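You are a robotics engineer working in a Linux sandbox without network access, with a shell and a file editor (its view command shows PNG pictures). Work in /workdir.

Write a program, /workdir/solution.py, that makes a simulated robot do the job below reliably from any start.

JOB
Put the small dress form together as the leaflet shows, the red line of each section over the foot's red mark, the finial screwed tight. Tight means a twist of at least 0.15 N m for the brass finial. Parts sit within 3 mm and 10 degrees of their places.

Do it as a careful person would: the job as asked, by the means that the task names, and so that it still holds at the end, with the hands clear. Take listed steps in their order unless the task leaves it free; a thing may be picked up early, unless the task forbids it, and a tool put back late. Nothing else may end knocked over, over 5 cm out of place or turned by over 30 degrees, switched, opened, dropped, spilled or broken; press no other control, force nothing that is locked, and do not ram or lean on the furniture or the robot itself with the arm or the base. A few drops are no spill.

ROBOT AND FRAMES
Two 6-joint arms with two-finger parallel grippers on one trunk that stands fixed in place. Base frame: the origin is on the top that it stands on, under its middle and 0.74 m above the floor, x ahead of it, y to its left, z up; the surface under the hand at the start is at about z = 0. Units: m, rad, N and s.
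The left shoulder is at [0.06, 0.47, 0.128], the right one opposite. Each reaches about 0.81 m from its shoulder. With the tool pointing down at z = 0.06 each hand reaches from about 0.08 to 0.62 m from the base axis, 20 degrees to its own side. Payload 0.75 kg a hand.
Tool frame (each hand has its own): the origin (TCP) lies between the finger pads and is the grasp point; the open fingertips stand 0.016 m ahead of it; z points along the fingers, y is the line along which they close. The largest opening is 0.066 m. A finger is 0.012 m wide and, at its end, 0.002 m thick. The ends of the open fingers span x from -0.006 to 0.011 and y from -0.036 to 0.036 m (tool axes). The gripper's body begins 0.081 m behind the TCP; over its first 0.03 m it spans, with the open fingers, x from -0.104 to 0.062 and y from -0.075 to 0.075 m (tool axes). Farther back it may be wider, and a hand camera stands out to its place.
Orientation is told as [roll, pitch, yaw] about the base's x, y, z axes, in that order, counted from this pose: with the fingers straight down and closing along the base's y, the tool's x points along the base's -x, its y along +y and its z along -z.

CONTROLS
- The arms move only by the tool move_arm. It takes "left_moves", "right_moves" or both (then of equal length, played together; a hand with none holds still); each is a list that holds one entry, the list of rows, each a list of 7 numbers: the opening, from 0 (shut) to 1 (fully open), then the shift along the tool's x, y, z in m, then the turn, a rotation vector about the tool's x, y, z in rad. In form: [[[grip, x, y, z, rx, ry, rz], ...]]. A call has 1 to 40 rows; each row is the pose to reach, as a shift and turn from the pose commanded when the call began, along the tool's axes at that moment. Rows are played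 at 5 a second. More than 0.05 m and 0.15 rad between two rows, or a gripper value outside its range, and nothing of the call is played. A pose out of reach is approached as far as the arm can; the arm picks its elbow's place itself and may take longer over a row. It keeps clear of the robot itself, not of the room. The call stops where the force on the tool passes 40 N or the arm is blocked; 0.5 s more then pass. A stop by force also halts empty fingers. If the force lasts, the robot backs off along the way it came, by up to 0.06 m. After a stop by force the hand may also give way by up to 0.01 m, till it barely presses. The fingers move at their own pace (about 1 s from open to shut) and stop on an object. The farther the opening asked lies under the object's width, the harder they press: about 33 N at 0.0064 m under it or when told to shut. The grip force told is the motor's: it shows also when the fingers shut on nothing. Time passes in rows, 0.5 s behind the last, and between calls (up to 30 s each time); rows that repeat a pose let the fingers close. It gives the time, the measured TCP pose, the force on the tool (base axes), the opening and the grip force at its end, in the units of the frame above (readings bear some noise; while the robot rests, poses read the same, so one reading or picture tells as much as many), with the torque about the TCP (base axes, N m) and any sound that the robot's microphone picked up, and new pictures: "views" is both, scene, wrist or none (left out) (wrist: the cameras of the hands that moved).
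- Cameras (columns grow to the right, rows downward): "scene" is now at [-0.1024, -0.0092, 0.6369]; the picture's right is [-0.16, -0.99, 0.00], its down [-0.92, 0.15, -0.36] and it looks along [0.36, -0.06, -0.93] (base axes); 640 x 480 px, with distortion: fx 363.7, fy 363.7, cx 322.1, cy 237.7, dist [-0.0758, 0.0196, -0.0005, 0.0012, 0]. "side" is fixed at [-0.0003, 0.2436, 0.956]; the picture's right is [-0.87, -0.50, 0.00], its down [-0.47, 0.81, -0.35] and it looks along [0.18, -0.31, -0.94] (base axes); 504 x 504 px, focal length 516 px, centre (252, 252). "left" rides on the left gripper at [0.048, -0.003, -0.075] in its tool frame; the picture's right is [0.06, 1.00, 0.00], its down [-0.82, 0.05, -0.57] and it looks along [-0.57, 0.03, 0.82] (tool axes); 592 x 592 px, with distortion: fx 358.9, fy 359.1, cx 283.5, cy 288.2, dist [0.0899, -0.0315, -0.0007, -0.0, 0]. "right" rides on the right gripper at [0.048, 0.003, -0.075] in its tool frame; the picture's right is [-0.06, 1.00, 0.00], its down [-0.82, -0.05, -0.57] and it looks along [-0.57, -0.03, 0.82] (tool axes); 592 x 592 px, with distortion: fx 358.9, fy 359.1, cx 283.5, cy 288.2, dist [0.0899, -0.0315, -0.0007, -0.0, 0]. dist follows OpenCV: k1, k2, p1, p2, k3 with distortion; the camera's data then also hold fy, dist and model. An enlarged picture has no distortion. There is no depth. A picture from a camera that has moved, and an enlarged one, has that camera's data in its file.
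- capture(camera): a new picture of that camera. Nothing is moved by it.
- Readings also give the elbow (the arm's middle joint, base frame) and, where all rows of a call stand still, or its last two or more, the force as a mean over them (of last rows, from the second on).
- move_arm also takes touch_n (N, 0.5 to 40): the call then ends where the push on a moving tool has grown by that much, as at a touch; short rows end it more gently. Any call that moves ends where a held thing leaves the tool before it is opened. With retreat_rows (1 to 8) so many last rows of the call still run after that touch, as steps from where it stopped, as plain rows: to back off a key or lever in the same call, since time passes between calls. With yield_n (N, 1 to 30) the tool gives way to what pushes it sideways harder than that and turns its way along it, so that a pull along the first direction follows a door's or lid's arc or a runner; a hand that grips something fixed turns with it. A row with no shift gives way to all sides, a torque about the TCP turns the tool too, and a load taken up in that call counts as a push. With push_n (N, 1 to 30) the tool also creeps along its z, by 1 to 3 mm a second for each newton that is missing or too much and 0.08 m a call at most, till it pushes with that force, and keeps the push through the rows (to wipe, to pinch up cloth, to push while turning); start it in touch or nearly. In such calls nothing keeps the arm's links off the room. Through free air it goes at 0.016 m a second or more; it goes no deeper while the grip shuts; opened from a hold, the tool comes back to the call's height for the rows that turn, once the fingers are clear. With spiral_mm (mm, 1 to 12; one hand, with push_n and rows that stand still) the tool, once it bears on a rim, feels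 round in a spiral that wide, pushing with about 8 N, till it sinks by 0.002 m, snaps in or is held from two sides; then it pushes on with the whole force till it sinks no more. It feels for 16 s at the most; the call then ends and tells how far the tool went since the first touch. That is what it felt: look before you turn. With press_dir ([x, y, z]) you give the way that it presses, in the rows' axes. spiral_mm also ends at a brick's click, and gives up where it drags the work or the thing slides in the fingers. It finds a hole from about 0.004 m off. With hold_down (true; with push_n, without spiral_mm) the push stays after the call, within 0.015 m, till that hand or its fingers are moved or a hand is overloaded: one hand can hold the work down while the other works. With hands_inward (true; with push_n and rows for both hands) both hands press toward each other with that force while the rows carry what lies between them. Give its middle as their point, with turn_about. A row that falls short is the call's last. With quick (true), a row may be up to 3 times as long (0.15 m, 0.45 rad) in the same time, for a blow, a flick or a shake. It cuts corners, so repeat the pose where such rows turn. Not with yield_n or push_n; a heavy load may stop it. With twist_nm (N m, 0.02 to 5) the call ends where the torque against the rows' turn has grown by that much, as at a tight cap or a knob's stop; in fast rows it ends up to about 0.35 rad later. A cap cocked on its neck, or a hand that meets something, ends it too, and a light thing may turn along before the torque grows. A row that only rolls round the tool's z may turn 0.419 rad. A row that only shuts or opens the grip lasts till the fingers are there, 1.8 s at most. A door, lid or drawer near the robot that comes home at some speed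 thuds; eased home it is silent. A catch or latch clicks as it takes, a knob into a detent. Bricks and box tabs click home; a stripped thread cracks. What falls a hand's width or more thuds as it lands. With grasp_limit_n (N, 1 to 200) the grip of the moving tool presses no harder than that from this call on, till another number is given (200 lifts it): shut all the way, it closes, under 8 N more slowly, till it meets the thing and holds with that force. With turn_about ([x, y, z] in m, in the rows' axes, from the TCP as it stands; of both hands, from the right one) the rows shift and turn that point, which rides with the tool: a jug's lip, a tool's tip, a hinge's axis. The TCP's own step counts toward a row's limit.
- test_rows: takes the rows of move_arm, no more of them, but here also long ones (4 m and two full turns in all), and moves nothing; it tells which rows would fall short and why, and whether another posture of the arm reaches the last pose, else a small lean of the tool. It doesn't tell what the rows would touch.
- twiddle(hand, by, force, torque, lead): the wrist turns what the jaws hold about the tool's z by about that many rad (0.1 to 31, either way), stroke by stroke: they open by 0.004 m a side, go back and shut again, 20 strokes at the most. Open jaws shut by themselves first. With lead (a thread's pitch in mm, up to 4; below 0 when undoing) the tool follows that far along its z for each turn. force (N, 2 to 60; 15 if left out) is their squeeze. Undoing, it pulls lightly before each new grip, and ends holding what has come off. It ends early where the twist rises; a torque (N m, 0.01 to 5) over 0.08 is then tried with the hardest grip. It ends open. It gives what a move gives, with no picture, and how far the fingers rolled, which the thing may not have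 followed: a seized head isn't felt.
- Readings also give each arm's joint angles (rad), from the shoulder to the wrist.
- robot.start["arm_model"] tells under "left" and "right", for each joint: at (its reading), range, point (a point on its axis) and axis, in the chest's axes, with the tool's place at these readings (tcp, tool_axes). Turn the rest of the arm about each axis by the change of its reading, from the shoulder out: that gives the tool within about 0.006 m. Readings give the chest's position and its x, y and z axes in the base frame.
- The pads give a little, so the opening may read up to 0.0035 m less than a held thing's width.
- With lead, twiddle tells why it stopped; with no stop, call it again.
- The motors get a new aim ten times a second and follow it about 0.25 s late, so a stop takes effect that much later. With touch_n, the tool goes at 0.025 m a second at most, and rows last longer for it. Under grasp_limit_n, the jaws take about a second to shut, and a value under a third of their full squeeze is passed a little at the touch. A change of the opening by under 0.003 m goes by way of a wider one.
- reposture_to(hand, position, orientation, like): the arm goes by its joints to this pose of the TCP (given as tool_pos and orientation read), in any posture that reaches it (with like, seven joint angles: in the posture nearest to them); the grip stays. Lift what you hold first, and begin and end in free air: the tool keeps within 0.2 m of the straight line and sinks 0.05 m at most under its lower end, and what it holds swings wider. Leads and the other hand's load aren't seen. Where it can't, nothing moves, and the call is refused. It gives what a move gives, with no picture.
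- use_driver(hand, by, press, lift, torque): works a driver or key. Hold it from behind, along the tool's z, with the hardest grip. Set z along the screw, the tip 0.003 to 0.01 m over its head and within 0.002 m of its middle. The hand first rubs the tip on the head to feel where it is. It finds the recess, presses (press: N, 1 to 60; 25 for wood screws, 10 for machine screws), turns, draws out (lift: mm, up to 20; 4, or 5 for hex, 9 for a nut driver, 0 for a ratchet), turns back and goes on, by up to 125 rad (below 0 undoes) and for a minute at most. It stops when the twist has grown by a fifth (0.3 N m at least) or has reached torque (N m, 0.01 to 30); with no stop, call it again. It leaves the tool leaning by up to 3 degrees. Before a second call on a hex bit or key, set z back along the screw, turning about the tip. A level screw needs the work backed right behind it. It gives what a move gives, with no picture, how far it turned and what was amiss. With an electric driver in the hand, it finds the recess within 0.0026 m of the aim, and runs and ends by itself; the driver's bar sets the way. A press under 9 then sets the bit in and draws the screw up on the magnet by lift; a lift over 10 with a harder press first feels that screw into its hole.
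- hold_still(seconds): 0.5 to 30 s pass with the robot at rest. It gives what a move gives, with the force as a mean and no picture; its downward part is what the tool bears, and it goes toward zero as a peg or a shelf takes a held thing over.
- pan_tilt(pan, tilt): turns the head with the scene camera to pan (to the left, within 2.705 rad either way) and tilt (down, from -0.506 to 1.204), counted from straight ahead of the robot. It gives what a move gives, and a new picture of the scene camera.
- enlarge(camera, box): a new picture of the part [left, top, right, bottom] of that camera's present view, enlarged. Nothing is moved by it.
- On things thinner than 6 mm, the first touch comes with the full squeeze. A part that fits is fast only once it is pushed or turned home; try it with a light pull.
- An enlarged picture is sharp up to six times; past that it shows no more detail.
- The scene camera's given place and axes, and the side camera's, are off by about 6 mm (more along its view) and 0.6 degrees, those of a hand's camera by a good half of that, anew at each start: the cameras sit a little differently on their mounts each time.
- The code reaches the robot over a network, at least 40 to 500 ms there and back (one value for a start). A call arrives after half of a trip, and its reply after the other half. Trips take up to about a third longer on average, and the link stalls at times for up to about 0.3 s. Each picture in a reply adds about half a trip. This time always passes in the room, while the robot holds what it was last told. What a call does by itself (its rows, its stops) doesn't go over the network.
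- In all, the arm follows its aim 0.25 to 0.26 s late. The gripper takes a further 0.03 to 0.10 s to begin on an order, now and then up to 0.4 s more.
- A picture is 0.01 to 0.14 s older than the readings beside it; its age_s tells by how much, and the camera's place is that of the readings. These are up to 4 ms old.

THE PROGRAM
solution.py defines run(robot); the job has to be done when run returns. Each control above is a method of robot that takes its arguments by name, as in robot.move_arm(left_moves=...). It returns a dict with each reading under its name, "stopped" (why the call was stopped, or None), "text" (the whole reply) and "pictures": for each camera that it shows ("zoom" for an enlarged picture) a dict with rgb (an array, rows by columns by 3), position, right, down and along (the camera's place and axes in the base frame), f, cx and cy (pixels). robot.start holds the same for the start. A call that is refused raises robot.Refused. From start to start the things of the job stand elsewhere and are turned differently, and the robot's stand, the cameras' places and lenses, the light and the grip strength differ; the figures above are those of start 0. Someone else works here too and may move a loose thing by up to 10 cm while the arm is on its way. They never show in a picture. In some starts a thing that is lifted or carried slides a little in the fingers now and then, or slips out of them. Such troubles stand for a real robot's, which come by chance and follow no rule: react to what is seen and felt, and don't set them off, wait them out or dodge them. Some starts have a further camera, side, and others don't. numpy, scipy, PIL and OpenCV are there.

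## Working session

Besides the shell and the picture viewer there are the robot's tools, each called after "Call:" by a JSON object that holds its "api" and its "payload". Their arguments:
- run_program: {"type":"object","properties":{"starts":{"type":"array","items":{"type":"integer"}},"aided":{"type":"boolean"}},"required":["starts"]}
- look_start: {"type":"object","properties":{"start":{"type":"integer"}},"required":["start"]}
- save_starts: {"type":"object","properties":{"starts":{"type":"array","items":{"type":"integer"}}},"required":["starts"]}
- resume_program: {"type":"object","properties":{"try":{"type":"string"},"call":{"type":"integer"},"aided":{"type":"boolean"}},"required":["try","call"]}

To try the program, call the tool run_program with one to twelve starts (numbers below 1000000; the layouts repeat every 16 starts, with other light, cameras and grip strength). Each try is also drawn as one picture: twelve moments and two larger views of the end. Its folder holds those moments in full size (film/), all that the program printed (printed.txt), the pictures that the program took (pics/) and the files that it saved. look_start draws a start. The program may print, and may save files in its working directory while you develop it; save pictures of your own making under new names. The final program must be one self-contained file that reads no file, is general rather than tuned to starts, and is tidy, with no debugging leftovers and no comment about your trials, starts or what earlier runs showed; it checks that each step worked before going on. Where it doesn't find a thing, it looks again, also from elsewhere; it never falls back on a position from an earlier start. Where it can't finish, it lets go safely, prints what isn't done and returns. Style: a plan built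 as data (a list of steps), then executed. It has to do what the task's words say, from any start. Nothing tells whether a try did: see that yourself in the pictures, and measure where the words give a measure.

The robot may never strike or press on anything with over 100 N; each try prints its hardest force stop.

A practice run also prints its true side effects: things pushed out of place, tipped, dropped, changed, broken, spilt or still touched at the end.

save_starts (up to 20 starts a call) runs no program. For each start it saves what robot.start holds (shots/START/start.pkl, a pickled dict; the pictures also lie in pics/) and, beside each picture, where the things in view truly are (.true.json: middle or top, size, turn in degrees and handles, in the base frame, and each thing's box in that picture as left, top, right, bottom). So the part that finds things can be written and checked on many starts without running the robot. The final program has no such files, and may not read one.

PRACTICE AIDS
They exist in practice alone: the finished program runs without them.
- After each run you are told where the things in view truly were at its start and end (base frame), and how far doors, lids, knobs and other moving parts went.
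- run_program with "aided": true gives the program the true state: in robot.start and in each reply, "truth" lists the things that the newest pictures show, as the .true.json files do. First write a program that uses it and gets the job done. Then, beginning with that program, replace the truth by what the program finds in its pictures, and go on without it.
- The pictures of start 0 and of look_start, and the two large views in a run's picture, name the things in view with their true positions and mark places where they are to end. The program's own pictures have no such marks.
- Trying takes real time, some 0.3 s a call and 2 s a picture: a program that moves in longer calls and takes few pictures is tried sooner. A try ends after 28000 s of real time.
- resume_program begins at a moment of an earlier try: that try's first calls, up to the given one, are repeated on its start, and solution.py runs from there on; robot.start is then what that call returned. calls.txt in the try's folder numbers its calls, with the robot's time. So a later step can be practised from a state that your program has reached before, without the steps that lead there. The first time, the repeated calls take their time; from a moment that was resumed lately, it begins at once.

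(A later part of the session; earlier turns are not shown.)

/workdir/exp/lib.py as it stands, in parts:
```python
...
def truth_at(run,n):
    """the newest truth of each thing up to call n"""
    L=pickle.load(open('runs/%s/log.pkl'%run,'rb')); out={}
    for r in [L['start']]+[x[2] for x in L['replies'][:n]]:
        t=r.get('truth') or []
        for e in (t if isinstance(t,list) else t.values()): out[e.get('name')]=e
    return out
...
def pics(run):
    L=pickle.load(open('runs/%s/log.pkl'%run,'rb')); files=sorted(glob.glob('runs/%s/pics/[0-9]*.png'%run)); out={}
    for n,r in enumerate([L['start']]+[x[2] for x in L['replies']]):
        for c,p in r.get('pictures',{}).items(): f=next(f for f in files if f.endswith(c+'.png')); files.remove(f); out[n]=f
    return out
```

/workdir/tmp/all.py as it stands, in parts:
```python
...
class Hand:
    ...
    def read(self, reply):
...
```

```bash
cd /workdir && cat src/p_form.py src/z_plan.py; cat exp/wrap.py
```

```text
# ---------------------------------------------------------------- the dress form

TIGHT = 0.15  # N m
AWKWARD = 0.85  # the cost of a hold above which the stand is better moved
STROKE = 2.75  # rad of the last joint, either way


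@dataclass
class Joint:
    """A part, what it goes onto, and the heights on that at which its underside enters and comes to rest."""
    part: str
    base: str
    entry: float
    seat: float

    @property
    def run(self):
        return self.entry - self.seat

    @property
    def rise(self):
        """How high over its seat the part is brought before it is lined up."""
        return self.run + (11 if self.part == "finial" else 20) * MM


POLE = Joint("pole", "foot", 40 * MM, 10 * MM)
COLUMN, HIP, WAIST, BUST, NECK, PLATE, FINIAL = (
    Joint(part, "pole", SHAPES["pole"].height, seat * MM) for part, seat in
    [("column", 34), ("hip", 70), ("waist", 120), ("bust", 162), ("neck", 233), ("plate", 253), ("finial", 262)])


class Builder(Worker):
    def __init__(self, robot):
        super().__init__(robot)
        self.foot, self.pole = self.cell.foot, self.cell.pole
        self.entered, self.pushed_by, self.pushed_for = None, np.zeros(3), None

    def seats(self, joint):
        return [self.things[joint.base].T @ pose(about_z(k * np.pi / 2), UP * joint.seat) for k in range(4)]

    def goals(self, joint):
        """The poses in which the part sits right."""
        return [T for T in self.seats(joint) if not len(SHAPES[joint.part].red) or T[:3, 0] @ self.foot.T[:3, 0] > 0.7]

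    def nearest_goal(self, joint):
        return min(self.goals(joint), key=lambda goal: apart(goal, self.things[joint.part].T))

    def height_on(self, joint, play=3.5 * MM):
        """How high over its seat the part is, or None if it isn't in line with it."""
        miss = inverse(self.nearest_goal(joint)) @ self.things[joint.part].T
        if norm(miss[:2, 3]) < play and norm(turn_of(miss[:3, :3])) < 12 * DEG:
            return miss[2, 3]

    def seated(self, joint):
        thing, height = self.things[joint.part], self.height_on(joint)
        return thing.found and thing.parent is self.things[joint.base] and height is not None and abs(height) < 2.5 * MM

    def pin_on(self, joint, down):
        """Takes in that the part is on its base, to within their play, and perhaps all the way down."""
        thing, goal = self.things[joint.part], self.nearest_goal(joint)
        self.belief.pin(thing, self.things[joint.base], goal, [0.4 * MM, 0.4 * MM, 0.3 * MM if down else 1],
                        np.array([0.9, 0.9, 2.5]) * DEG, thing.T)

    def loosen_stand(self, amount):
        """Allows for the foot having slid and the pole having rocked in it."""
        foot, pole = self.foot, self.pole
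        self.belief.loosen(foot, np.array([1, 1, 0.02]) * amount * MM, np.array([0.02, 0.02, 0.7]) * amount * DEG, foot.T)
        if pole.parent is foot:
            self.belief.loosen(pole, 0.1 * MM, np.array([0.25, 0.25, 1]) * amount * DEG, foot.T @ pose(None, UP * 0.04))

    def stack(self):
        return self.cell.riding_on(self.foot)

    def line_up(self, hand, joint, from_head):
        """Measures the held part and what it goes onto."""
        cell, base = self.cell, self.things[joint.base]
        views = [self.check_hold(hand)]
        if from_head:
            views.append(cell.close_up(hand.held.middle, apply(base.T, UP * (joint.entry - 25 * MM))))
        seen = []
        for view in views:
            seen.append(cell.sight(view, base))
            cell.look(view, [t for t in self.stack() if t is not base] + [hand.held] * (view.camera is cell.scene))
        if False in seen and True not in seen and from_head:
            raise Trouble(f"the {base.name} isn't where it was")

    def bring_over(self, hand, joint, yaw=0.0):
        """Brings the held part just over its entry. Returns the tool's pose as a function of its height over the seat."""
        thing, base = hand.held, self.things[joint.base]
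        hold, room = Hold(hand, inverse(thing.local), hand.width), Room(self.cell, hand)
        options = cheapest([(hold.strain(goal, joint.rise) + apart(goal, thing.T), goal) for goal in self.goals(joint)],
                           lambda goal: hold.risk(room, shifted(goal, UP * 5 * MM), joint.rise - 5 * MM), 4)
        if not options:
            raise Trouble(f"the {thing.name} can't be fitted as it is held")
        seat = inverse(base.T) @ options[0][1] @ pose(about_z(yaw))

        def tool_at(height):
            return base.T @ shifted(seat, UP * height) @ inverse(thing.local)

        self.travel(hand, tool_at(joint.rise))
        self.line_up(hand, joint, from_head=True)
        hand.settle(tool_at(joint.run + 8 * MM), 2 * MM, 2, thing.local[:3, 3], [1, 1, 0.5])
        self.line_up(hand, joint, from_head=joint.part == "pole")
        hand.settle(tool_at(joint.run + 4 * MM), 0.8 * MM, 5, thing.local[:3, 3], [1, 1, 0.3])
        return tool_at

    def slide_on(self, hand, joint):
        """Threads the held part, turned a little either way if it catches, and takes it down to its seat."""
        inside = max(joint.run - 20 * MM, 0)
        for yaw in (0, 6 * DEG, -6 * DEG):
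            tool_at = self.bring_over(hand, joint, yaw)
            self.entered = joint
            hand.glide(tool_at(inside), 0.15, free=False)
            self.loosen_stand(1)
            self.line_up(hand, joint, from_head=False)
            height = self.height_on(joint, 5 * MM)
            if height is not None and height < inside + 4.5 * MM:
                break
            hand.glide(shifted(hand.T, UP * 30 * MM))
            self.entered = None
        else:
            raise Trouble(f"the {joint.part} doesn't go on")
        self.pin_on(joint, down=False)
        for _ in range(2):
            height = (inverse(self.nearest_goal(joint)) @ hand.held.T)[2, 3]
            if height > 1.5 * MM:
                hand.glide(tool_at(-0.5 * MM), 0.3, free=False)
        self.let_go(hand, self.things[joint.base])
        self.entered = None

    def check_seat(self, hand, joint):
        """Raises unless the part that the hand has let go shows on its seat."""
        cell, thing = self.cell, self.things[joint.part]
        self.pin_on(joint, down=True)
        self.belief.loosen(thing, np.array([0.3, 0.3, 2]) * MM, 1 * DEG, thing.T)
        self.loosen_stand(2)
        near = cell.sight(cell.capture(hand), thing)
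        self.withdraw(hand)
        view = cell.close_up(thing.middle, apply(self.things[joint.base].T, UP * joint.seat))
        cell.look(view, [other for other in self.stack() if other is not thing])
        if not cell.sight(view, thing) and not near:
            self.belief.attach(thing, None)
            thing.found = False
        if not self.seated(joint):
            raise Trouble(f"the {thing.name} doesn't sit on its place")
        self.pin_on(joint, down=True)

    def find_on_base(self, joint):
        """Looks whether a part that was lost has come to rest on its base."""
        thing, base = self.things[joint.part], self.things[joint.base]
        view, fits = self.cell.close_up(*(apply(base.T, UP * z) for z in (joint.seat, joint.entry + thing.shape.height))), []
        self.loosen_stand(2)
        self.cell.look(view, self.stack())
        hiders = self.cell.hiders(view, thing)
        heights = np.unique(np.maximum(joint.run - np.array([0, 3.5 * MM, 7 * MM, 12 * MM, joint.run]), 0))
        for seat, height in itertools.product(self.seats(joint), heights):
            T = shifted(seat, UP * height)
            sighting = view.fit(thing.shape, T, T, scatter(T, 1.5 * MM, 4 * DEG, T), hiders)
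            fits.append((likeness(view, thing, sighting, hiders) - 0.05 * (height > 0), T))
        score, T = max(fits, key=lambda fit: fit[0])
        if score > 0.55:
            self.belief.put(thing, T, base)
            self.belief.loosen(thing, 1.5 * MM, 4 * DEG, T)
            thing.found, thing.front = True, 0.0
            self.cell.sight(view, thing)

    def locate(self, joint):
        thing = self.things[joint.part]
        if not thing.found and norm((thing.middle - self.foot.middle)[:2]) < 60 * MM:
            self.find_on_base(joint)
        self.check_table()
        if not thing.found:
            self.search(thing)
        self.confirm_front(thing)

    def awkwardness(self, joint, shift=0.0):
        """The cost of the best hold that has room to fit the part, were the stand shifted."""
        poses = {thing.name: shifted(thing.T, shift) if thing in self.stack() else None for thing in self.cell.found()}
        chooser = Chooser(self.cell, self.things[joint.part], **poses)
        options = sorted(chooser.givings([shifted(self.goals(joint)[0], shift)], joint.rise), key=lambda option: option[0])
        return next((cost for cost, hold, goal in options if cost == np.inf or chooser.risk(hold, goal, joint.rise) < 3), np.inf)

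    def bring_within_reach(self, joint):
        """Pushes the foot a little where the part is hard to fit otherwise, minding the parts that come later."""
        def pushes():
            for shift in self.shifts(self.foot):
                cost = self.awkwardness(joint, shift) if norm(self.pushed_by + shift) < 43 * MM else np.inf
                if cost < now:
                    later = [self.awkwardness(other, shift) for other in (WAIST, BUST, FINIAL) if other.seat > joint.seat]
                    yield cost + np.minimum(later, 4).sum() + norm(shift) / 0.07, before, shift

        now, before = self.awkwardness(joint), self.foot.middle
        if now == np.inf or now > AWKWARD and self.pushed_for is not joint and norm(self.pushed_by) < 20 * MM:
            self.pushed_for = joint
            try:
                self.push(self.foot, pushes())
            finally:
                self.pushed_by += self.foot.middle - before

    def stand_up(self, joint):
        """A section that has fallen over is too wide for the fingers, so it is tipped till it stands."""
        thing = self.things[joint.part]
        for _ in range(6):
            if thing.looks is not SECTION or thing.T[2, 2] > 0.7:
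                return
            self.help_up(thing)
            self.locate(joint)
        raise Trouble(f"the {thing.name} doesn't stand up")

    def fetch(self, joint):
        """Takes the part in a hold that can fit it, putting it down between holds as needed. Returns the hand."""
        thing = self.things[joint.part]
        self.bring_within_reach(joint)
        self.stand_up(joint)
        for fair in (3.5, 5, 7, np.inf, np.inf):
            lift = Chooser.LIFT if thing.parent is None else (self.nearest_goal(joint) - thing.T)[2, 3] + joint.rise
            chooser = Chooser(self.cell, thing, lift)
            hold, spot = chooser.choose(self.goals(joint), joint.rise, fair)
            if hold is None:
                self.make_room(thing, chooser.cost_of_taking)
            else:
                self.pick(hold, thing, lift)
                if spot is None:
                    return hold.hand
                self.set_down(hold.hand, spot)
                self.withdraw(hold.hand)
            self.locate(joint)
        raise Trouble(f"no good hold on the {thing.name} was reached")

    def fit(self, joint):
        self.locate(joint)
        if not self.seated(joint):
            hand = self.fetch(joint)
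            self.slide_on(hand, joint)
            self.check_seat(hand, joint)

    def start_thread(self, hand, joint):
        """Sets the held finial on the stud with a light push."""
        thing = hand.held
        if angle_between(thing.T[:3, 2], -hand.T[:3, 2]) > 6 * DEG:
            raise Trouble(f"the {thing.name} sits askew in the fingers")
        for _ in range(3):
            tool_at = self.bring_over(hand, joint)
            hand.glide(tool_at(joint.run - 6 * MM), 0.15, free=False)
            self.loosen_stand(1)
            self.line_up(hand, joint, from_head=False)
            height = self.height_on(joint, 2.5 * MM)
            if height is not None and height < joint.run - 2.2 * MM:
                break
            hand.glide(shifted(hand.T, UP * 14 * MM))
        else:
            raise Trouble(f"the {thing.name} doesn't go on")
        self.pin_on(joint, down=False)
        self.belief.attach(thing, self.pole)
        hand.held = None

    def over_finial(self, hand, joint):
        """The tool's pose, at its present roll, for gripping the finial on the stud."""
        T = self.things[joint.part].T
        return pose(swing(hand.T[:3, 2], -self.pole.T[:3, 2]) @ hand.T[:3, :3], apply(T, UP * 21 * MM))

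    def grip_anew(self, hand, joint, roll=-STROKE):
        """Opens, rolls back, makes sure that the finial is on the stud and between the fingers, and shuts."""
        thing = self.things[joint.part]
        hand.open_to(40 * MM)
        hand.roll_to(roll)
        self.loosen_stand(1)
        self.belief.loosen(thing, np.array([0.2, 0.2, 1]) * MM, 0.5 * DEG, thing.T)
        if thing in self.cell.look(self.cell.capture(hand), self.stack()) or self.height_on(joint) is None:
            raise Trouble(f"the {thing.name} isn't on the stud")
        hand.settle(self.over_finial(hand, joint), 1.8 * MM, 3, weights=[1, 1, 0.7])
        hand.open_to(0)
        if not 20 * MM < hand.width < 28.5 * MM:
            raise Trouble(f"the fingers closed to {hand.width / MM:.0f} mm on the {thing.name}")

    def run_down(self, hand, joint):
        """Turns the finial stroke by stroke till it begins to resist."""
        for _ in range(14):
            if hand.roll_to(STROKE, 1.5 * MM, twist_nm=0.12):
                return
            self.things[joint.part].nudge(np.r_[-UP * 0.9 * MM, 0, 0, 0])
            self.grip_anew(hand, joint)
        raise Trouble(f"the {joint.part} doesn't take on the thread")

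    def tighten(self, hand, joint):
        """Turns on in small steps, bearing down so that the foot holds, till the twist is well over what is asked."""
        before, twists, width = self.foot.T, [0.1, 0.1], hand.width
        for step in range(14):
            more = np.clip(3 * (1.7 * TIGHT - twists[-1]), 0.15, 0.3)
            slipped = twists[-1] < twists[-2] - 0.04 or abs(hand.width - width) > 0.5 * MM
            regrip = slipped or hand.linkage.read[5] + more > STROKE
            if regrip:
                self.grip_anew(hand, joint)
                width = hand.width
            hand.roll_to(hand.linkage.read[5] + more, 3 * MM * (regrip or step == 0), 0.08)
            twists.append(hand.twist())
            self.loosen_stand(4)
            self.cell.look(self.cell.capture(hand), self.stack())
            if np.mean(twists[-2:]) > 1.45 * TIGHT or angle_between(before[:3, 0], self.foot.T[:3, 0]) > 8 * DEG:
                break
        if np.mean(sorted(twists)[-2:]) < 1.2 * TIGHT:
            raise Trouble(f"the {joint.part} took a twist of only {max(twists):.2f} N m")

    def red_line_errors(self):
        """By how much each section's red line is turned from the foot's mark."""
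        return [heading(self.foot.T[:3, :3].T @ thing.T[:3, 0]) for thing in self.stack()[1:] if len(thing.shape.red)]

    def turn_back(self, hand, joint):
        """Tightening turns the form through the play of its square holes. This brings the red line back over the mark."""
        self.grip_anew(hand, joint, hand.linkage.read[5].clip(-STROKE + 0.5, STROKE))
        hand.roll_to(hand.linkage.read[5] + np.clip(np.mean(self.red_line_errors()), -8 * DEG, 0), 0, 0.05)
        self.loosen_stand(4)

    def screw_on(self, joint):
        thing = self.things[joint.part]
        self.locate(joint)
        if thing.parent is self.pole and self.height_on(joint) is not None:
            hold = Chooser(self.cell, thing, 0).from_above()
            hand = hold.hand
            self.approach(hold, thing)
            self.grip_anew(hand, joint)
        else:
            hand = self.fetch(joint)
            self.start_thread(hand, joint)
        self.run_down(hand, joint)
        self.tighten(hand, joint)
        self.turn_back(hand, joint)
        self.let_go(hand)
        self.check_seat(hand, joint)

    def recover(self):
        """Gets both hands empty and clear: a part that is on its way down stays there, another is put back."""
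        entered, self.entered = self.entered, None
        for hand in self.hands:
            if hand.held and not entered:
                with suppress(Trouble):
                    self.put_back(hand)
            thing = hand.held
            if thing or hand.grip == 0 or any(norm(t.middle - hand.T[:3, 3]) < 25 * MM for t in self.cell.found()):
                with suppress(Trouble):
                    self.let_go(hand)
            for _ in range(3):
                with suppress(Trouble):
                    self.withdraw(hand)
            if thing:
                thing.found = False


# ---------------------------------------------------------------- the plan

@dataclass
class Step:
    title: str
    skill: Callable
    arguments: tuple = ()


PLAN = [
    Step("clear the view", Builder.clear_view),
    Step("look over the table", Builder.survey),
    Step("learn the left arm's errors", Builder.calibrate, ("left",)),
    Step("learn the right arm's errors", Builder.calibrate, ("right",)),
    Step("stand the pole in the foot", Builder.fit, (POLE,)),
    Step("slide on the column", Builder.fit, (COLUMN,)),
    Step("slide on the hip section", Builder.fit, (HIP,)),
    Step("slide on the waist section", Builder.fit, (WAIST,)),
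    Step("slide on the bust section", Builder.fit, (BUST,)),
    Step("slide on the neck piece", Builder.fit, (NECK,)),
    Step("slide on the neck plate", Builder.fit, (PLATE,)),
    Step("screw the finial on", Builder.screw_on, (FINIAL,)),
]
ATTEMPTS = 12


def carry_out(builder, step):
    for _ in range(ATTEMPTS):
        try:
            step.skill(builder, *step.arguments)
            return True
        except Trouble as trouble:
            print(f"Trying to {step.title}: {trouble}.")
            builder.recover()
    return False


def run(robot):
    builder = Builder(robot)
    for number, step in enumerate(PLAN):
        if not carry_out(builder, step):
            print("Not done: " + "; ".join(left.title for left in PLAN[number:]) + ".")
            return
    print("The dress form is put together.")


# ================================================================ development only
import pickle, time, traceback, sys
_LOG = {'replies': [], 'lines': []}
_T0 = time.time()
_TN={'foot':'iron foot','pole':'square pole','column':'wooden column','hip':'hip section','waist':'waist section','bust':'bust section','neck':'neck piece','plate':'neck plate','finial':'brass finial'}
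def note(*a):
    _LOG['lines'].append('%3d ' % len(_LOG['replies']) + ' '.join(str(x) for x in a))
def _strip(r):
    return {k: ({c: {a: b for a, b in p.items() if a != 'rgb'} for c, p in v.items()} if k == 'pictures' else v) for k, v in r.items()}
def _f(v, s=1000, d=1): return '(' + ' '.join('%.*f' % (d, x * s) for x in np.ravel(v)) + ')'
def _tw(t): return _f(t[:3]) + _f(t[3:], 57.3)
class Recorder:
    def __init__(s, robot):
        s._r, s.start, s.Refused = robot, robot.start, robot.Refused
        _LOG['start'] = _strip(robot.start)
    def __getattr__(s, name):
        def call(**k):
            try: r = getattr(s._r, name)(**k)
            except s.Refused as e:
                _LOG['replies'].append((name, k, {'refused': str(e)})); note(name, 'REFUSED', e); raise
            _LOG['replies'].append((name, k, _strip(r)))
            if r.get('stopped'): note(name, 'STOPPED', r['stopped'])
            if 'sound' in r.get('text', '').lower(): note('SOUND', [l for l in r['text'].split('\n') if 'sound' in l.lower()])
            return r
        return call
def _spy(cls, name, before=None, after=None):
    f = getattr(cls, name)
    def g(*a, **k):
        c = before(*a, **k) if before else None
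        r = f(*a, **k)
        if after: after(c, r, *a, **k)
        return r
    setattr(cls, name, g)
_last = {}
def _fit_after(c, r, *a, **k): _last.setdefault('fits', []).append(r)
_spy(View, 'fit', after=_fit_after)
def _sight_before(cell, view, thing, *a, **k):
    _last['fits'] = []; return inverse(view.camera.T) @ thing.T, cell.belief.doubt(thing, view.camera, thing.shape.middle)
def _sight_after(c, r, cell, view, thing, *a, **k):
    if _last['fits']:
        b = max(_last['fits'], key=lambda s: s.share); M = pose(None, thing.shape.middle)
        note('   see', 'scene' if view.camera is cell.scene else 'hand', thing.name, r, '%.2f n%d d%.1f' % (b.share, b.count, c[1] * 1000) + (' first %.2f' % _last['fits'][0].share if len(_last['fits']) > 1 else ''), _tw(twist_between(view.camera.T @ c[0] @ M, (thing.T if r else b.T) @ M)))
_spy(Cell, 'sight', _sight_before, _sight_after)
_spy(Cell, 'find', after=lambda c, r, cell, view, t: note('  find', t.name, t.found, _f(t.middle, d=0), 'tilt %.0f' % (angle_between(t.T[:3, 2], UP) / DEG)))
_spy(Cell, 'best_option', after=lambda c, r, cell, view, t: note('   cand', t.name, '%.2f' % r[0]))
def _follow_after(c, r, hand, lines, *a, **k):
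    note('  move', hand.side, len(lines), 'to', _f(hand.T[:3, 3], d=0), 'err', _tw(twist_between(hand.shoulder.T @ tool_pose(lines[-1][-1]) @ hand.tool.local, hand.T)), 'F', _f(_LOG['replies'][-1][2][hand.side + '_ft_force'], 1, 0))
_spy(Hand, 'follow', after=_follow_after)
_spy(Hand, 'open_to', after=lambda c, r, hand, w: note('  grip', hand.side, '%.1f -> %.1f' % (w * 1000, hand.width * 1000)))
_spy(Chooser, 'choose', after=lambda c, r, ch, *a, **k: note(' choose NONE') if r[0] is None else note(' choose', ch.thing.name, r[0].hand.side, 'angle %.0f' % (np.degrees(np.arccos(-r[0].grasp[2, 2])) * np.sign(1e-9 - r[0].grasp[2, 0])), _f(r[0].grasp[:3, 3]), 'direct' if r[1] is None else _f(r[1][:3, 3], d=0)))
for _c in (Worker, Builder):
    for _n in list(vars(_c)):
        if callable(vars(_c)[_n]) and _n not in ('__init__', 'travel', 'viewpoints', 'goals', 'seats', 'nearest_goal', 'height_on', 'pin_on', 'stack', 'loosen_stand', 'seated', 'view_from', 'withdraw', 'confirm_front', 'check_hold', 'locate', 'awkwardness', 'red_line_errors', 'over_finial', 'shifts', 'choose_tipping', 'inspect') and not isinstance(vars(_c)[_n], (staticmethod, type)):
            _spy(_c, _n, before=lambda self, *a, _n=_n, **k: (_last.update(builder=self), note(_n.upper(), *[getattr(x, 'name', getattr(x, 'side', getattr(x, 'part', ''))) for x in a], '%.0fs' % (time.time() - _T0))))
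for _s in PLAN: _s.skill = getattr(Builder, _s.skill.__name__)
_spy(Builder, 'height_on', after=lambda c, r, b, j, *a: b.things[j.part].parent is not None and note('  height', j.part, _tw(twist_between(b.nearest_goal(j), b.things[j.part].T))))
_spy(Worker, 'choose_push', after=lambda c, r, *a: note('  push', r[0].side, _f(r[1][:3, 3]), _f(r[1][:3, 2], 1), _f(r[2])))
_spy(Hand, 'twist', after=lambda c, r, h: note('  twist %.3f' % r, 'q5 %.2f' % h.linkage.read[5], _f(h.T[:3, 3])))
_spy(Hand, 'roll_to', after=lambda c, r, h, *a, **k: note('  roll', r, 'q5 %.2f' % h.linkage.read[5], _f(h.T[:3, 3])))
_spy(Cell, 'check_front', after=lambda c, r, cell, v, t, h: t.front < 40 and note('   front', t.name, '%.0f' % t.front))
_spy(Builder, 'red_line_errors', after=lambda c, r, b: note('  red lines', _f(r, 57.3)))
_spy(Builder, 'awkwardness', after=lambda c, r, b, j, s=None: s is None and note('  awkward', j.part, '%.2f' % r))
_spy(Cell, 'learn_cast', after=lambda c, r, cell, v: note('   cast', _f(v.camera.cast, 1, 2)))
_init = Trouble.__init__
Trouble.__init__ = lambda self, *a: (note('TROUBLE', *a), _init(self, *a))[1]
_run = run
def run(robot):
    try: _run(Recorder(robot))
    except Exception as e:
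        note(traceback.format_exc()); print('EXC', repr(e)[:300])
        if (type(robot).__name__ == 'Replay'): raise
    finally:
        if not (type(robot).__name__ == 'Replay'):
            open('notes.txt', 'w').write('\n'.join(_LOG['lines']) + '\n'); pickle.dump(_LOG, open('log.pkl', 'wb'))
            print('calls', len(_LOG['replies']), 'real %.0fs' % (time.time() - _T0), 'cpu %.0fs' % time.process_time(), 'troubles', sum('TROUBLE' in l for l in _LOG['lines']))
# ---- snapshots for resume_program
import io, base64, zlib
def _statics():
    d = {('shape', k): v for k, v in SHAPES.items()}
    d.update({('cls', k): v for k, v in globals().items() if isinstance(v, type) and v.__module__ == __name__})
    d.update({('looks', k): v for k, v in LOOKS.items()})
    return d
def snapshot(b):
    ids = {id(v): k for k, v in _statics().items()}; ids[id(b.cell.robot)] = ('robot', '')
    class P(pickle.Pickler):
        def persistent_id(s, o): return ids.get(id(o))
    lens = b.cell.lens
    if lens: b.cell.lens = dict(lens, rgb=np.zeros(lens['rgb'].shape[:2] + (0,), np.uint8))
    f = io.BytesIO(); P(f).dump(b); b.cell.lens = lens
    return zlib.compress(f.getvalue())
def restore(blob, robot):
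    st = _statics(); st['robot', ''] = robot
    class U(pickle.Unpickler):
        def persistent_load(s, k): return st[tuple(k)]
    b = U(io.BytesIO(zlib.decompress(blob))).load(); _last['builder'] = b
    b.__dict__.setdefault('pushed_by', np.zeros(3)); b.__dict__.setdefault('pushed_for', None)
    b.cell.__dict__.setdefault('random', np.random.default_rng(0))
    for c in [b.cell.scene] + [h.camera for h in b.hands]: c.__class__ = Camera
    return b
_carry = carry_out
def carry_out(builder, step):
    _LOG.setdefault('snaps', {})[PLAN.index(step)] = (len(_LOG['replies']), snapshot(builder))
    return _carry(builder, step)
```

```bash
cd /workdir && export LC_ALL=C OMP_NUM_THREADS=1; grep -n "find \|cand \|TROUBLE\|HELP_UP\|SPIN\|TIP\|MAKE_ROOM" runs/027_start53/notes.txt | tail -60; cat exp/lib.py
```

```text
10:  2 HELP_UP bust 3s
11:  2 TIP left bust   3s
36: 20    cand bust 0.95
37: 20   find bust True (172 58 36) tilt 0
77: 42 TIP left bust   122s
96: 61    cand bust 0.94
97: 61   find bust True (346 220 27) tilt 89
117: 66 HELP_UP bust 193s
118: 66 TIP left bust   194s
141: 85    cand bust 0.91
142: 85   find bust True (364 255 27) tilt 101
143: 85    cand finial 0.64
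145: 86   find finial True (131 126 24) tilt 1
151: 89 HELP_UP bust 272s
152: 89 SPIN bust  274s
173:108    cand bust 0.94
174:108   find bust True (371 281 28) tilt 89
184:111 HELP_UP bust 348s
185:111 SPIN bust  349s
206:128    cand bust 0.91
207:128   find bust True (378 286 27) tilt 89
217:131 HELP_UP bust 406s
218:131 SPIN bust  408s
239:148    cand bust 0.92
240:148   find bust True (389 294 27) tilt 89
251:151 HELP_UP bust 470s
252:151 TIP left bust   470s
271:169    cand bust 0.86
272:169   find bust True (432 350 37) tilt 0
305:188 TIP left bust   595s
326:209    cand bust 0.87
327:209   find bust True (330 224 28) tilt 89
343:214 HELP_UP bust 669s
344:214 TIP left bust   669s
361:230    cand bust 0.82
362:230   find bust True (346 237 24) tilt 99
371:233 HELP_UP bust 738s
372:233 TIP left bust   738s
393:252    cand bust 0.75
395:253   find bust True (357 245 25) tilt 114
396:253    cand finial 0.77
398:254   find finial True (134 127 25) tilt 1
399:254 HELP_UP bust 801s
400:254 SPIN bust  803s
421:271    cand bust 0.78
424:272   find bust True (491 -298 38) tilt 100
430:275 HELP_UP bust 862s
431:275 MAKE_ROOM bust  862s
434:275 TROUBLE the bust can't be pushed to a better place
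451:280 HELP_UP bust 880s
452:280 MAKE_ROOM bust  880s
455:280 TROUBLE the bust can't be pushed to a better place
472:285 HELP_UP bust 901s
473:285 MAKE_ROOM bust  901s
476:285 TROUBLE the bust can't be pushed to a better place
# common development helpers
exec(open('exp/replay.py').read())
import time
def snap(run,step):
    L=pickle.load(open('runs/%s/log.pkl'%run,'rb')); return restore(L['snaps'][step][1],None)
def explain(room,q,opening,load=None):
    hand=room.hand; out=[]
    for name,(shape,T,m) in zip('upper fore wrist body f1 f2'.split(),hand.pieces(q,opening)):
        X=apply(T,shape.cloud); d,i=room.tree.query(X); k=d.argmin()
        out.append('%s %.0f@%s h%.0f'%(name,(d[k]-m)*1000,_f(room.tree.data[i[k]],d=0),min(99,(room.height(X)-m)*1000)))
    return ' | '.join(out)
def resume(run,step,stop):
    """the present code from the snapshot of a step, on the logged replies up to call stop"""
    d='runs/'+run; R=Replay(d,stop); n,blob=R.log['snaps'][step]
    for nm,kk,r in R.log['replies'][:n]:
        for c in r.get('pictures',{}): R.files.remove(next(f for f in R.files if f.endswith(c+'.png')))
    R.n=n; _LOG['replies'][:]=[None]*n; _LOG['lines'].clear(); b=restore(blob,Recorder(R)); _last['R']=R
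    try:
        for s in PLAN[step:]: _carry(b,s)
    except Stop: pass
    return b
def truth_at(run,n):
    """the newest truth of each thing up to call n"""
    L=pickle.load(open('runs/%s/log.pkl'%run,'rb')); out={}
    for r in [L['start']]+[x[2] for x in L['replies'][:n]]:
        t=r.get('truth') or []
        for e in (t if isinstance(t,list) else t.values()): out[e.get('name')]=e
    return out
def desc(h): return '%s%d/%d'%(h.hand.side[0],np.round(np.degrees(np.arccos(-h.grasp[2,2]))*np.sign(-h.grasp[2,0]+1e-9)),round(h.shakiness/.8))
def pics(run):
    L=pickle.load(open('runs/%s/log.pkl'%run,'rb')); files=sorted(glob.glob('runs/%s/pics/[0-9]*.png'%run)); out={}
    for n,r in enumerate([L['start']]+[x[2] for x in L['replies']]):
        for c,p in r.get('pictures',{}).items(): f=next(f for f in files if f.endswith(c+'.png')); files.remove(f); out[n]=f
    return out
```

```bash
cd /workdir && export LC_ALL=C OMP_NUM_THREADS=1; cat > tmp/q.py <<'EOF'
exec(open('exp/lib.py').read())
P=pics('027_start53')
print([(k,v) for k,v in P.items() if 262<k<275])
t=truth_at('027_start53',272)
for k,v in t.items(): print(k, v.get('middle'), v.get('turn'), v.get('tilt'))
EOF
python tmp/q.py; sed -n 400,430p runs/027_start53/notes.txt
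```

```text
[(264, 'runs/027_start53/pics/514_zoom.png'), (265, 'runs/027_start53/pics/515_zoom.png'), (266, 'runs/027_start53/pics/516_zoom.png'), (267, 'runs/027_start53/pics/517_zoom.png'), (268, 'runs/027_start53/pics/518_zoom.png'), (269, 'runs/027_start53/pics/519_zoom.png'), (270, 'runs/027_start53/pics/520_zoom.png'), (271, 'runs/027_start53/pics/521_zoom.png'), (272, 'runs/027_start53/pics/522_zoom.png'), (274, 'runs/027_start53/pics/524_right.png')]
iron foot None None 0
square pole None None 0
hip section None None 0
waist section None None 0
bust section None None 113
neck piece None None 0
neck plate None None 0
brass finial None None 0
pink scarf None None None
yellow t-shirt None None None
pole board None None 0
dress form leaflet None None 0
section board None None 0
wooden column None None 0
254 SPIN bust  803s
254 PUSH bust  803s
254 CHOOSE_PUSH bust  803s
254   push left (351.7 179.3 21.4) (-0.2 0.7 -0.7) (-8.2 30.9 0.0)
255   grip left 0.0 -> 0.0
256   move left 1 to (352 179 83) err (0.1 -0.3 1.7)(-0.0 -0.0 0.2) F (1 -2 0)
257    see hand bust True 0.94 n62 d1.1 (0.5 0.3 -0.5)(0.5 0.1 0.3)
257    see hand section board True 0.95 n85 d0.6 (0.4 0.0 -0.1)(0.0 -0.0 -0.0)
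258   move left 1 to (353 180 22) err (0.5 0.3 1.0)(-0.2 0.0 0.1) F (0 1 -0)
259   move left 1 to (341 217 18) err (-0.9 -0.8 -2.3)(0.3 0.2 -0.1) F (1 -2 -1)
260   move left 1 to (341 217 18) err (-0.4 -1.1 -2.4)(0.1 0.2 -0.2) F (0 0 -0)
261   move left 1 to (350 185 47) err (-0.1 -0.2 0.3)(0.0 -0.1 -0.3) F (-0 0 0)
262   move left 1 to (331 471 278) err (0.9 0.8 0.1)(0.2 0.0 0.1) F (1 -0 0)
263   grip left 66.0 -> 66.0
263 CHECK_TABLE 830s
265    see scene foot True 0.80 n82 d0.2 (-0.0 -0.0 0.0)(-0.0 -0.0 0.0)
265    see scene plate True 0.90 n58 d0.5 (0.0 0.0 -0.0)(0.0 0.0 -0.0)
265    see scene finial True 0.63 n35 d1.9 (0.3 0.2 -0.5)(0.2 -0.3 -0.1)
265    see scene neck True 0.73 n48 d0.2 (-0.0 0.0 -0.0)(0.0 0.0 -0.1)
265    see scene section board True 0.87 n205 d0.3 (0.1 0.1 -0.0)(-0.0 -0.0 -0.0)
265    see scene pole board True 0.94 n204 d0.3 (0.0 -0.0 -0.0)(-0.0 -0.0 0.0)
271    cand bust 0.78
272    front bust 21
272    see scene bust True 0.64 n101 d4.5 first 0.59 (0.0 0.1 0.2)(-0.2 -0.3 -0.0)
272   find bust True (491 -298 38) tilt 100
273   move right 1 to (445 -238 143) err (0.4 -0.3 2.4)(-0.1 -0.2 -0.1) F (-2 -1 -2)
274    cast (5.27 -0.02 0.02)
274    see hand bust False 0.10 n103 d2.6 (5.8 -2.1 -4.7)(-0.4 -0.7 0.4)
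274    see hand pole board True 0.82 n111 d0.8 (0.4 -0.1 -0.2)(-0.0 -0.1 0.0)
275   move right 1 to (331 -470 278) err (0.4 0.1 0.4)(0.1 -0.4 -0.2) F (0 -0 -0)
275 HELP_UP bust 862s
```

View /workdir/runs/027_start53/pics/522_zoom.png

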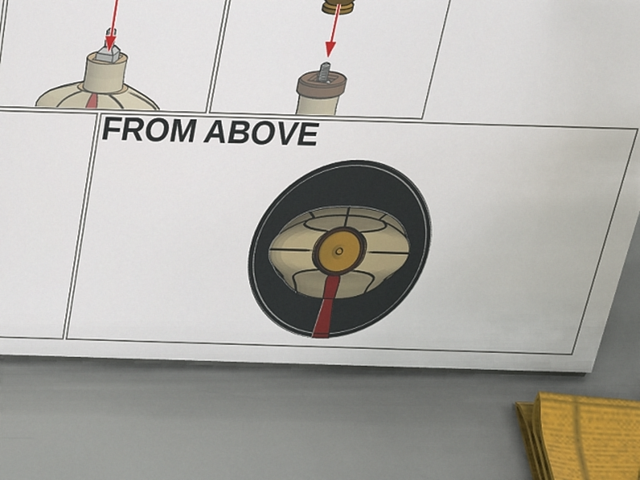

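View /workdir/start0/pics/000_scene.png

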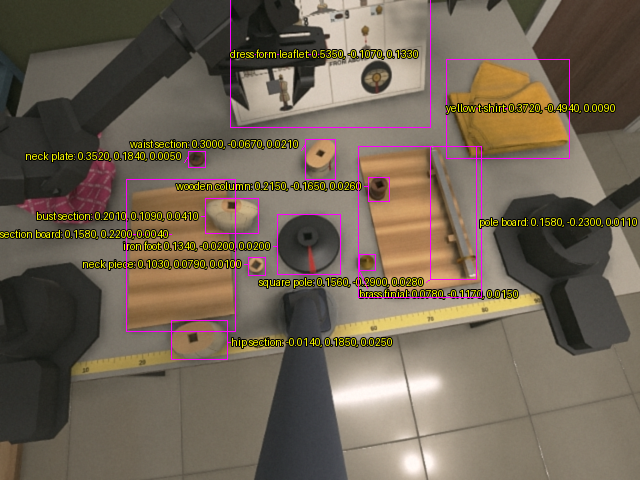

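```bash
cd /workdir && export LC_ALL=C OMP_NUM_THREADS=1; ls runs | tr '\n' ' '; echo; grep -H "left the tool\|slipped out" runs/01[1-9]_*/notes.txt runs/020*/notes.txt | grep -v "TROUBLE the .* hand was" | cut -c1-220
```

```text
002_start1 003_start9 004_start1 005_start7 006_start13 007_start13 007_start21 007_start41 007_start59 007_start78 007_start83 008_start1 008_start11 009_start11 010_start11 010_start18 010_start20 010_start23 011_start11 011_start16 011_start17 011_start18 011_start20 011_start22 011_start23 011_start26 012_start16 013_start16 014_start1 015_start16 016_start32 016_start33 016_start34 016_start35 016_start38 016_start40 016_start41 016_start42 016_start44 016_start45 017_start33 017_start34 018_start43 018_start46 018_start47 018_start48 018_start50 018_start52 018_start54 018_start55 018_start56 018_start57 018_start58 018_start61 019_start47 019_start49 019_start50 019_start51 019_start52 019_start54 019_start57 019_start60 019_start61 019_start62 019_start63 019_start64 020_start37 020_start52 020_start53 020_start61 021_start53 022_start53 023_start53 024_start53 025_start53 026_start61 027_start53 
runs/016_start34/notes.txt:415 move_arm STOPPED stopped in row 5 (left hand): the held thing left the tool; the commanded pose is now the measured one
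runs/016_start42/notes.txt:304 move_arm STOPPED stopped in row 17 (left hand): the held thing left the tool; the commanded pose is now the measured one
runs/016_start42/notes.txt:369 TROUBLE the finial has slipped out
runs/018_start52/notes.txt:394 move_arm STOPPED stopped in row 33 (right hand): the held thing left the tool; the commanded pose is now the measured one
runs/018_start55/notes.txt:289 move_arm STOPPED stopped in row 25 (left hand): the held thing left the tool; the commanded pose is now the measured one
runs/018_start57/notes.txt:358 move_arm STOPPED stopped in row 10 (left hand): the held thing left the tool; the commanded pose is now the measured one
runs/019_start57/notes.txt:293 move_arm STOPPED stopped in row 10 (right hand): the held thing left the tool; the commanded pose is now the measured one
runs/019_start57/notes.txt:318 move_arm STOPPED stopped in row 3 (right hand): the held thing left the tool; the commanded pose is now the measured one
runs/019_start60/notes.txt:220 move_arm STOPPED stopped in row 9 (right hand): the held thing left the tool; the commanded pose is now the measured one
runs/019_start64/notes.txt:269 move_arm STOPPED stopped in row 19 (left hand): the held thing left the tool; the commanded pose is now the measured one
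runs/020_start52/notes.txt:327 move_arm STOPPED stopped in row 1 (right hand): the held thing left the tool; the commanded pose is now the measured one
runs/020_start61/notes.txt:149 move_arm STOPPED stopped in row 10 (left hand): the held thing left the tool; the commanded pose is now the measured one
```

```bash
cd /workdir && export LC_ALL=C OMP_NUM_THREADS=1; for r in 018_start52 018_start55 018_start57 019_start57 019_start60 019_start64 020_start52 020_start61; do echo "== $r"; grep -B9 -A0 "STOPPED.*left the tool" runs/$r/notes.txt | grep -v "   see scene\|height" | cut -c1-150; done
```

```text
== 018_start52
385   move right 1 to (90 -143 76) err (0.5 -1.5 -0.8)(-0.1 -0.0 -0.1) F (1 0 -1)
386   move right 1 to (116 -141 29) err (0.1 -0.9 0.9)(0.1 0.1 -0.1) F (0 -2 -0)
387   move right 1 to (116 -140 27) err (0.5 0.1 -0.8)(0.0 0.1 -0.2) F (0 0 -0)
388   move right 1 to (114 -139 28) err (-1.0 0.4 -0.3)(0.0 -0.0 0.2) F (-1 -0 0)
389   move right 1 to (116 -141 28) err (0.2 -0.8 -0.1)(-0.2 0.2 -0.1) F (0 -0 -0)
390   grip right 0.0 -> 25.6
391   move right 1 to (116 -139 67) err (0.0 0.7 -1.1)(-0.2 -0.1 0.0) F (-0 -1 -1)
392    see hand finial True 0.79 n53 d1.9 first 0.77 (0.9 -0.3 0.0)(-0.3 -2.7 -0.1)
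392 SET_DOWN right  1579s
394 move_arm STOPPED stopped in row 33 (right hand): the held thing left the tool; the commanded pose is now the measured one
== 018_start55
282   move left 1 to (292 -30 22) err (0.5 0.4 2.1)(-0.0 0.1 0.2) F (-1 2 0)
283   move left 1 to (291 -29 19) err (-0.8 0.6 -1.4)(0.0 -0.1 -0.0) F (0 -1 0)
284   move left 1 to (291 -30 18) err (-0.9 0.2 -1.7)(0.4 0.1 -0.2) F (-2 4 -2)
285   move left 1 to (292 -31 19) err (0.6 -0.6 -1.1)(-0.1 0.2 -0.0) F (1 -4 1)
286   grip left 0.0 -> 25.1
287   move left 1 to (292 -30 53) err (-1.0 0.5 -6.5)(0.6 0.4 -0.2) F (3 -3 -1)
288    see hand finial True 0.84 n69 d1.9 (0.7 -0.4 1.6)(0.3 -0.9 0.0)
288 START_THREAD left finial 1302s
288 BRING_OVER left finial 1302s
289 move_arm STOPPED stopped in row 25 (left hand): the held thing left the tool; the commanded pose is now the measured one
== 018_start57
351    see hand pole board True 0.78 n51 d0.8 (0.1 -0.1 0.2)(-0.0 -0.0 0.0)
352   move left 1 to (239 219 28) err (-1.1 -0.0 -0.3)(0.2 0.2 -0.1) F (0 0 -0)
353   move left 1 to (241 218 28) err (0.4 -1.4 -0.8)(-0.4 -0.3 -0.0) F (0 0 -1)
354   move left 1 to (241 220 28) err (0.4 0.4 -0.1)(-0.0 0.0 0.2) F (1 -1 0)
355   grip left 0.0 -> 25.5
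356   move left 1 to (239 221 67) err (-1.0 0.9 -1.0)(0.0 0.1 -0.1) F (-1 -1 -2)
357    see hand finial True 0.73 n73 d1.9 first 0.69 (-0.3 1.0 1.2)(-0.4 -0.0 -0.0)
357 START_THREAD left finial 1904s
357 BRING_OVER left finial 1904s
358 move_arm STOPPED stopped in row 10 (left hand): the held thing left the tool; the commanded pose is now the measured one
== 019_start57
288   grip right 44.7 -> 45.1
289   move right 1 to (115 -66 75) err (-1.2 -0.9 -0.9)(-0.1 0.1 0.1) F (-0 -2 -1)
290    see hand finial True 0.89 n95 d0.8 (-0.8 0.5 -0.3)(-0.2 0.2 0.4)
290    see hand foot True 0.75 n195 d0.5 (-0.4 0.2 0.2)(0.0 0.0 0.1)
290    see hand pole True 0.75 n27 d0.5 (0.0 -0.0 -0.1)(-0.0 0.0 -0.0)
290    see hand column None 0.35 n19 d0.4 (0.0 -0.2 -0.1)(0.2 0.0 -0.2)
290    see hand pole board True 0.64 n168 d0.5 (0.0 0.1 -0.1)(-0.0 0.0 0.0)
291   move right 1 to (117 -51 23) err (1.0 -0.1 0.4)(-0.1 -0.1 -0.2) F (0 -0 -1)
292   grip right 0.0 -> 25.9
293 move_arm STOPPED stopped in row 10 (right hand): the held thing left the tool; the commanded pose is now the measured one
--
309    see hand pole board True 0.98 n116 d0.5 (-0.0 0.1 -0.0)(-0.0 0.0 -0.0)
310   move right 1 to (118 -56 76) err (-0.5 1.1 -0.4)(0.3 -0.1 0.3) F (-1 -2 -1)
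311   move right 1 to (128 -67 24) err (-0.7 -0.8 0.8)(0.0 -0.1 -0.0) F (0 1 1)
312   move right 1 to (127 -67 22) err (-0.8 -0.7 -1.4)(-0.2 -0.0 -0.1) F (0 -0 -1)
313   move right 1 to (129 -66 23) err (0.6 0.2 -0.1)(-0.1 0.1 -0.1) F (0 -2 0)
314   grip right 0.0 -> 25.5
315   move right 1 to (128 -67 60) err (-0.5 -1.2 -2.8)(-0.4 0.2 0.1) F (0 -2 -2)
316    see hand finial True 0.91 n76 d2.0 (-0.1 -0.3 1.8)(0.0 -0.0 0.2)
316 SET_DOWN right  1302s
318 move_arm STOPPED stopped in row 3 (right hand): the held thing left the tool; the commanded pose is now the measured one
== 019_start60
212   move right 1 to (121 166 73) err (1.6 -0.3 -1.8)(0.2 -0.1 -0.2) F (-1 4 1)
213   move right 1 to (119 167 75) err (0.1 0.7 0.7)(0.2 0.2 -0.2) F (-0 1 -0)
214   move right 1 to (138 201 36) err (-0.1 0.8 0.9)(0.1 0.1 0.2) F (-1 2 -1)
215   move right 1 to (138 200 35) err (-0.5 -0.3 -0.5)(-0.0 0.0 -0.0) F (-1 1 0)
216   grip right 0.0 -> 53.0
218   move right 1 to (138 198 69) err (0.0 -1.8 -6.7)(-0.6 0.0 -0.4) F (-1 5 -2)
219    see hand bust True 0.82 n151 d1.9 (-0.3 -1.4 0.8)(1.3 -0.2 -1.4)
219 SLIDE_ON right bust 822s
219 BRING_OVER right bust  822s
220 move_arm STOPPED stopped in row 9 (right hand): the held thing left the tool; the commanded pose is now the measured one
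== 019_start64
263    see hand section board True 0.75 n117 d0.5 (-0.1 -0.0 -0.0)(-0.0 0.0 0.0)
263    see hand pole board True 0.79 n78 d0.6 (0.1 -0.1 0.4)(-0.1 0.0 0.0)
264   move left 1 to (359 188 21) err (-0.1 -0.9 1.4)(-0.2 -0.1 -0.0) F (-1 -0 0)
265   move left 1 to (359 189 21) err (0.0 -0.2 0.8)(-0.1 -0.1 0.1) F (1 -0 -0)
266   grip left 0.0 -> 30.4
267   move left 1 to (359 189 59) err (0.1 0.4 -2.1)(0.2 0.2 -0.0) F (1 0 -0)
268    see hand plate True 0.91 n166 d2.1 (0.1 -0.5 0.3)(-0.3 0.3 -1.0)
268 SLIDE_ON left plate 1000s
268 BRING_OVER left plate  1000s
269 move_arm STOPPED stopped in row 19 (left hand): the held thing left the tool; the commanded pose is now the measured one
== 020_start52
318    see hand pole board True 0.98 n103 d0.4 (-0.1 0.1 0.0)(-0.0 0.0 -0.0)
319   move right 1 to (120 -137 27) err (1.4 1.2 1.0)(0.2 0.1 -0.4) F (0 -1 0)
320   move right 1 to (119 -139 26) err (1.0 0.0 -0.1)(0.3 -0.4 -0.1) F (-0 -0 0)
321   move right 1 to (117 -137 27) err (-0.8 1.5 0.4)(0.3 0.2 0.1) F (-1 2 -1)
322   move right 1 to (117 -140 26) err (-0.8 -1.2 -0.2)(-0.3 0.0 -0.1) F (0 -1 -1)
323   grip right 0.0 -> 24.8
324   move right 1 to (117 -139 64) err (0.1 0.3 -2.3)(-0.4 -0.2 -0.1) F (-0 0 -2)
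325    see hand finial True 0.90 n50 d1.9 (0.3 -0.9 0.4)(1.6 -1.8 -0.2)
325 SET_DOWN right  1027s
327 move_arm STOPPED stopped in row 1 (right hand): the held thing left the tool; the commanded pose is now the measured one
== 020_start61
145    see hand hip True 0.91 n79 d0.4 (0.1 -0.1 -0.3)(-0.0 -0.0 0.1)
145    see hand column False 0.43 n70 d0.4 (0.8 -0.1 0.1)(-0.2 0.7 0.3)
145    see hand finial True 0.65 n72 d0.4 (0.2 0.2 0.3)(0.1 -0.1 0.1)
145    see hand neck True 0.59 n27 d0.6 (0.2 -0.0 0.3)(-0.1 -0.0 0.0)
145    see hand section board True 0.95 n88 d0.4 (-0.0 -0.0 0.1)(-0.0 0.0 -0.0)
145    see hand pole board True 0.82 n65 d0.5 (0.0 -0.0 0.0)(-0.0 -0.0 -0.0)
146   move left 1 to (110 161 68) err (-0.1 -0.6 1.7)(-0.3 -0.4 -0.0) F (-0 -1 1)
147   move left 1 to (109 120 31) err (0.1 -0.1 0.8)(-0.2 0.1 -0.2) F (0 1 -0)
148   grip left 0.0 -> 45.6
149 move_arm STOPPED stopped in row 10 (left hand): the held thing left the tool; the commanded pose is now the measured one
```

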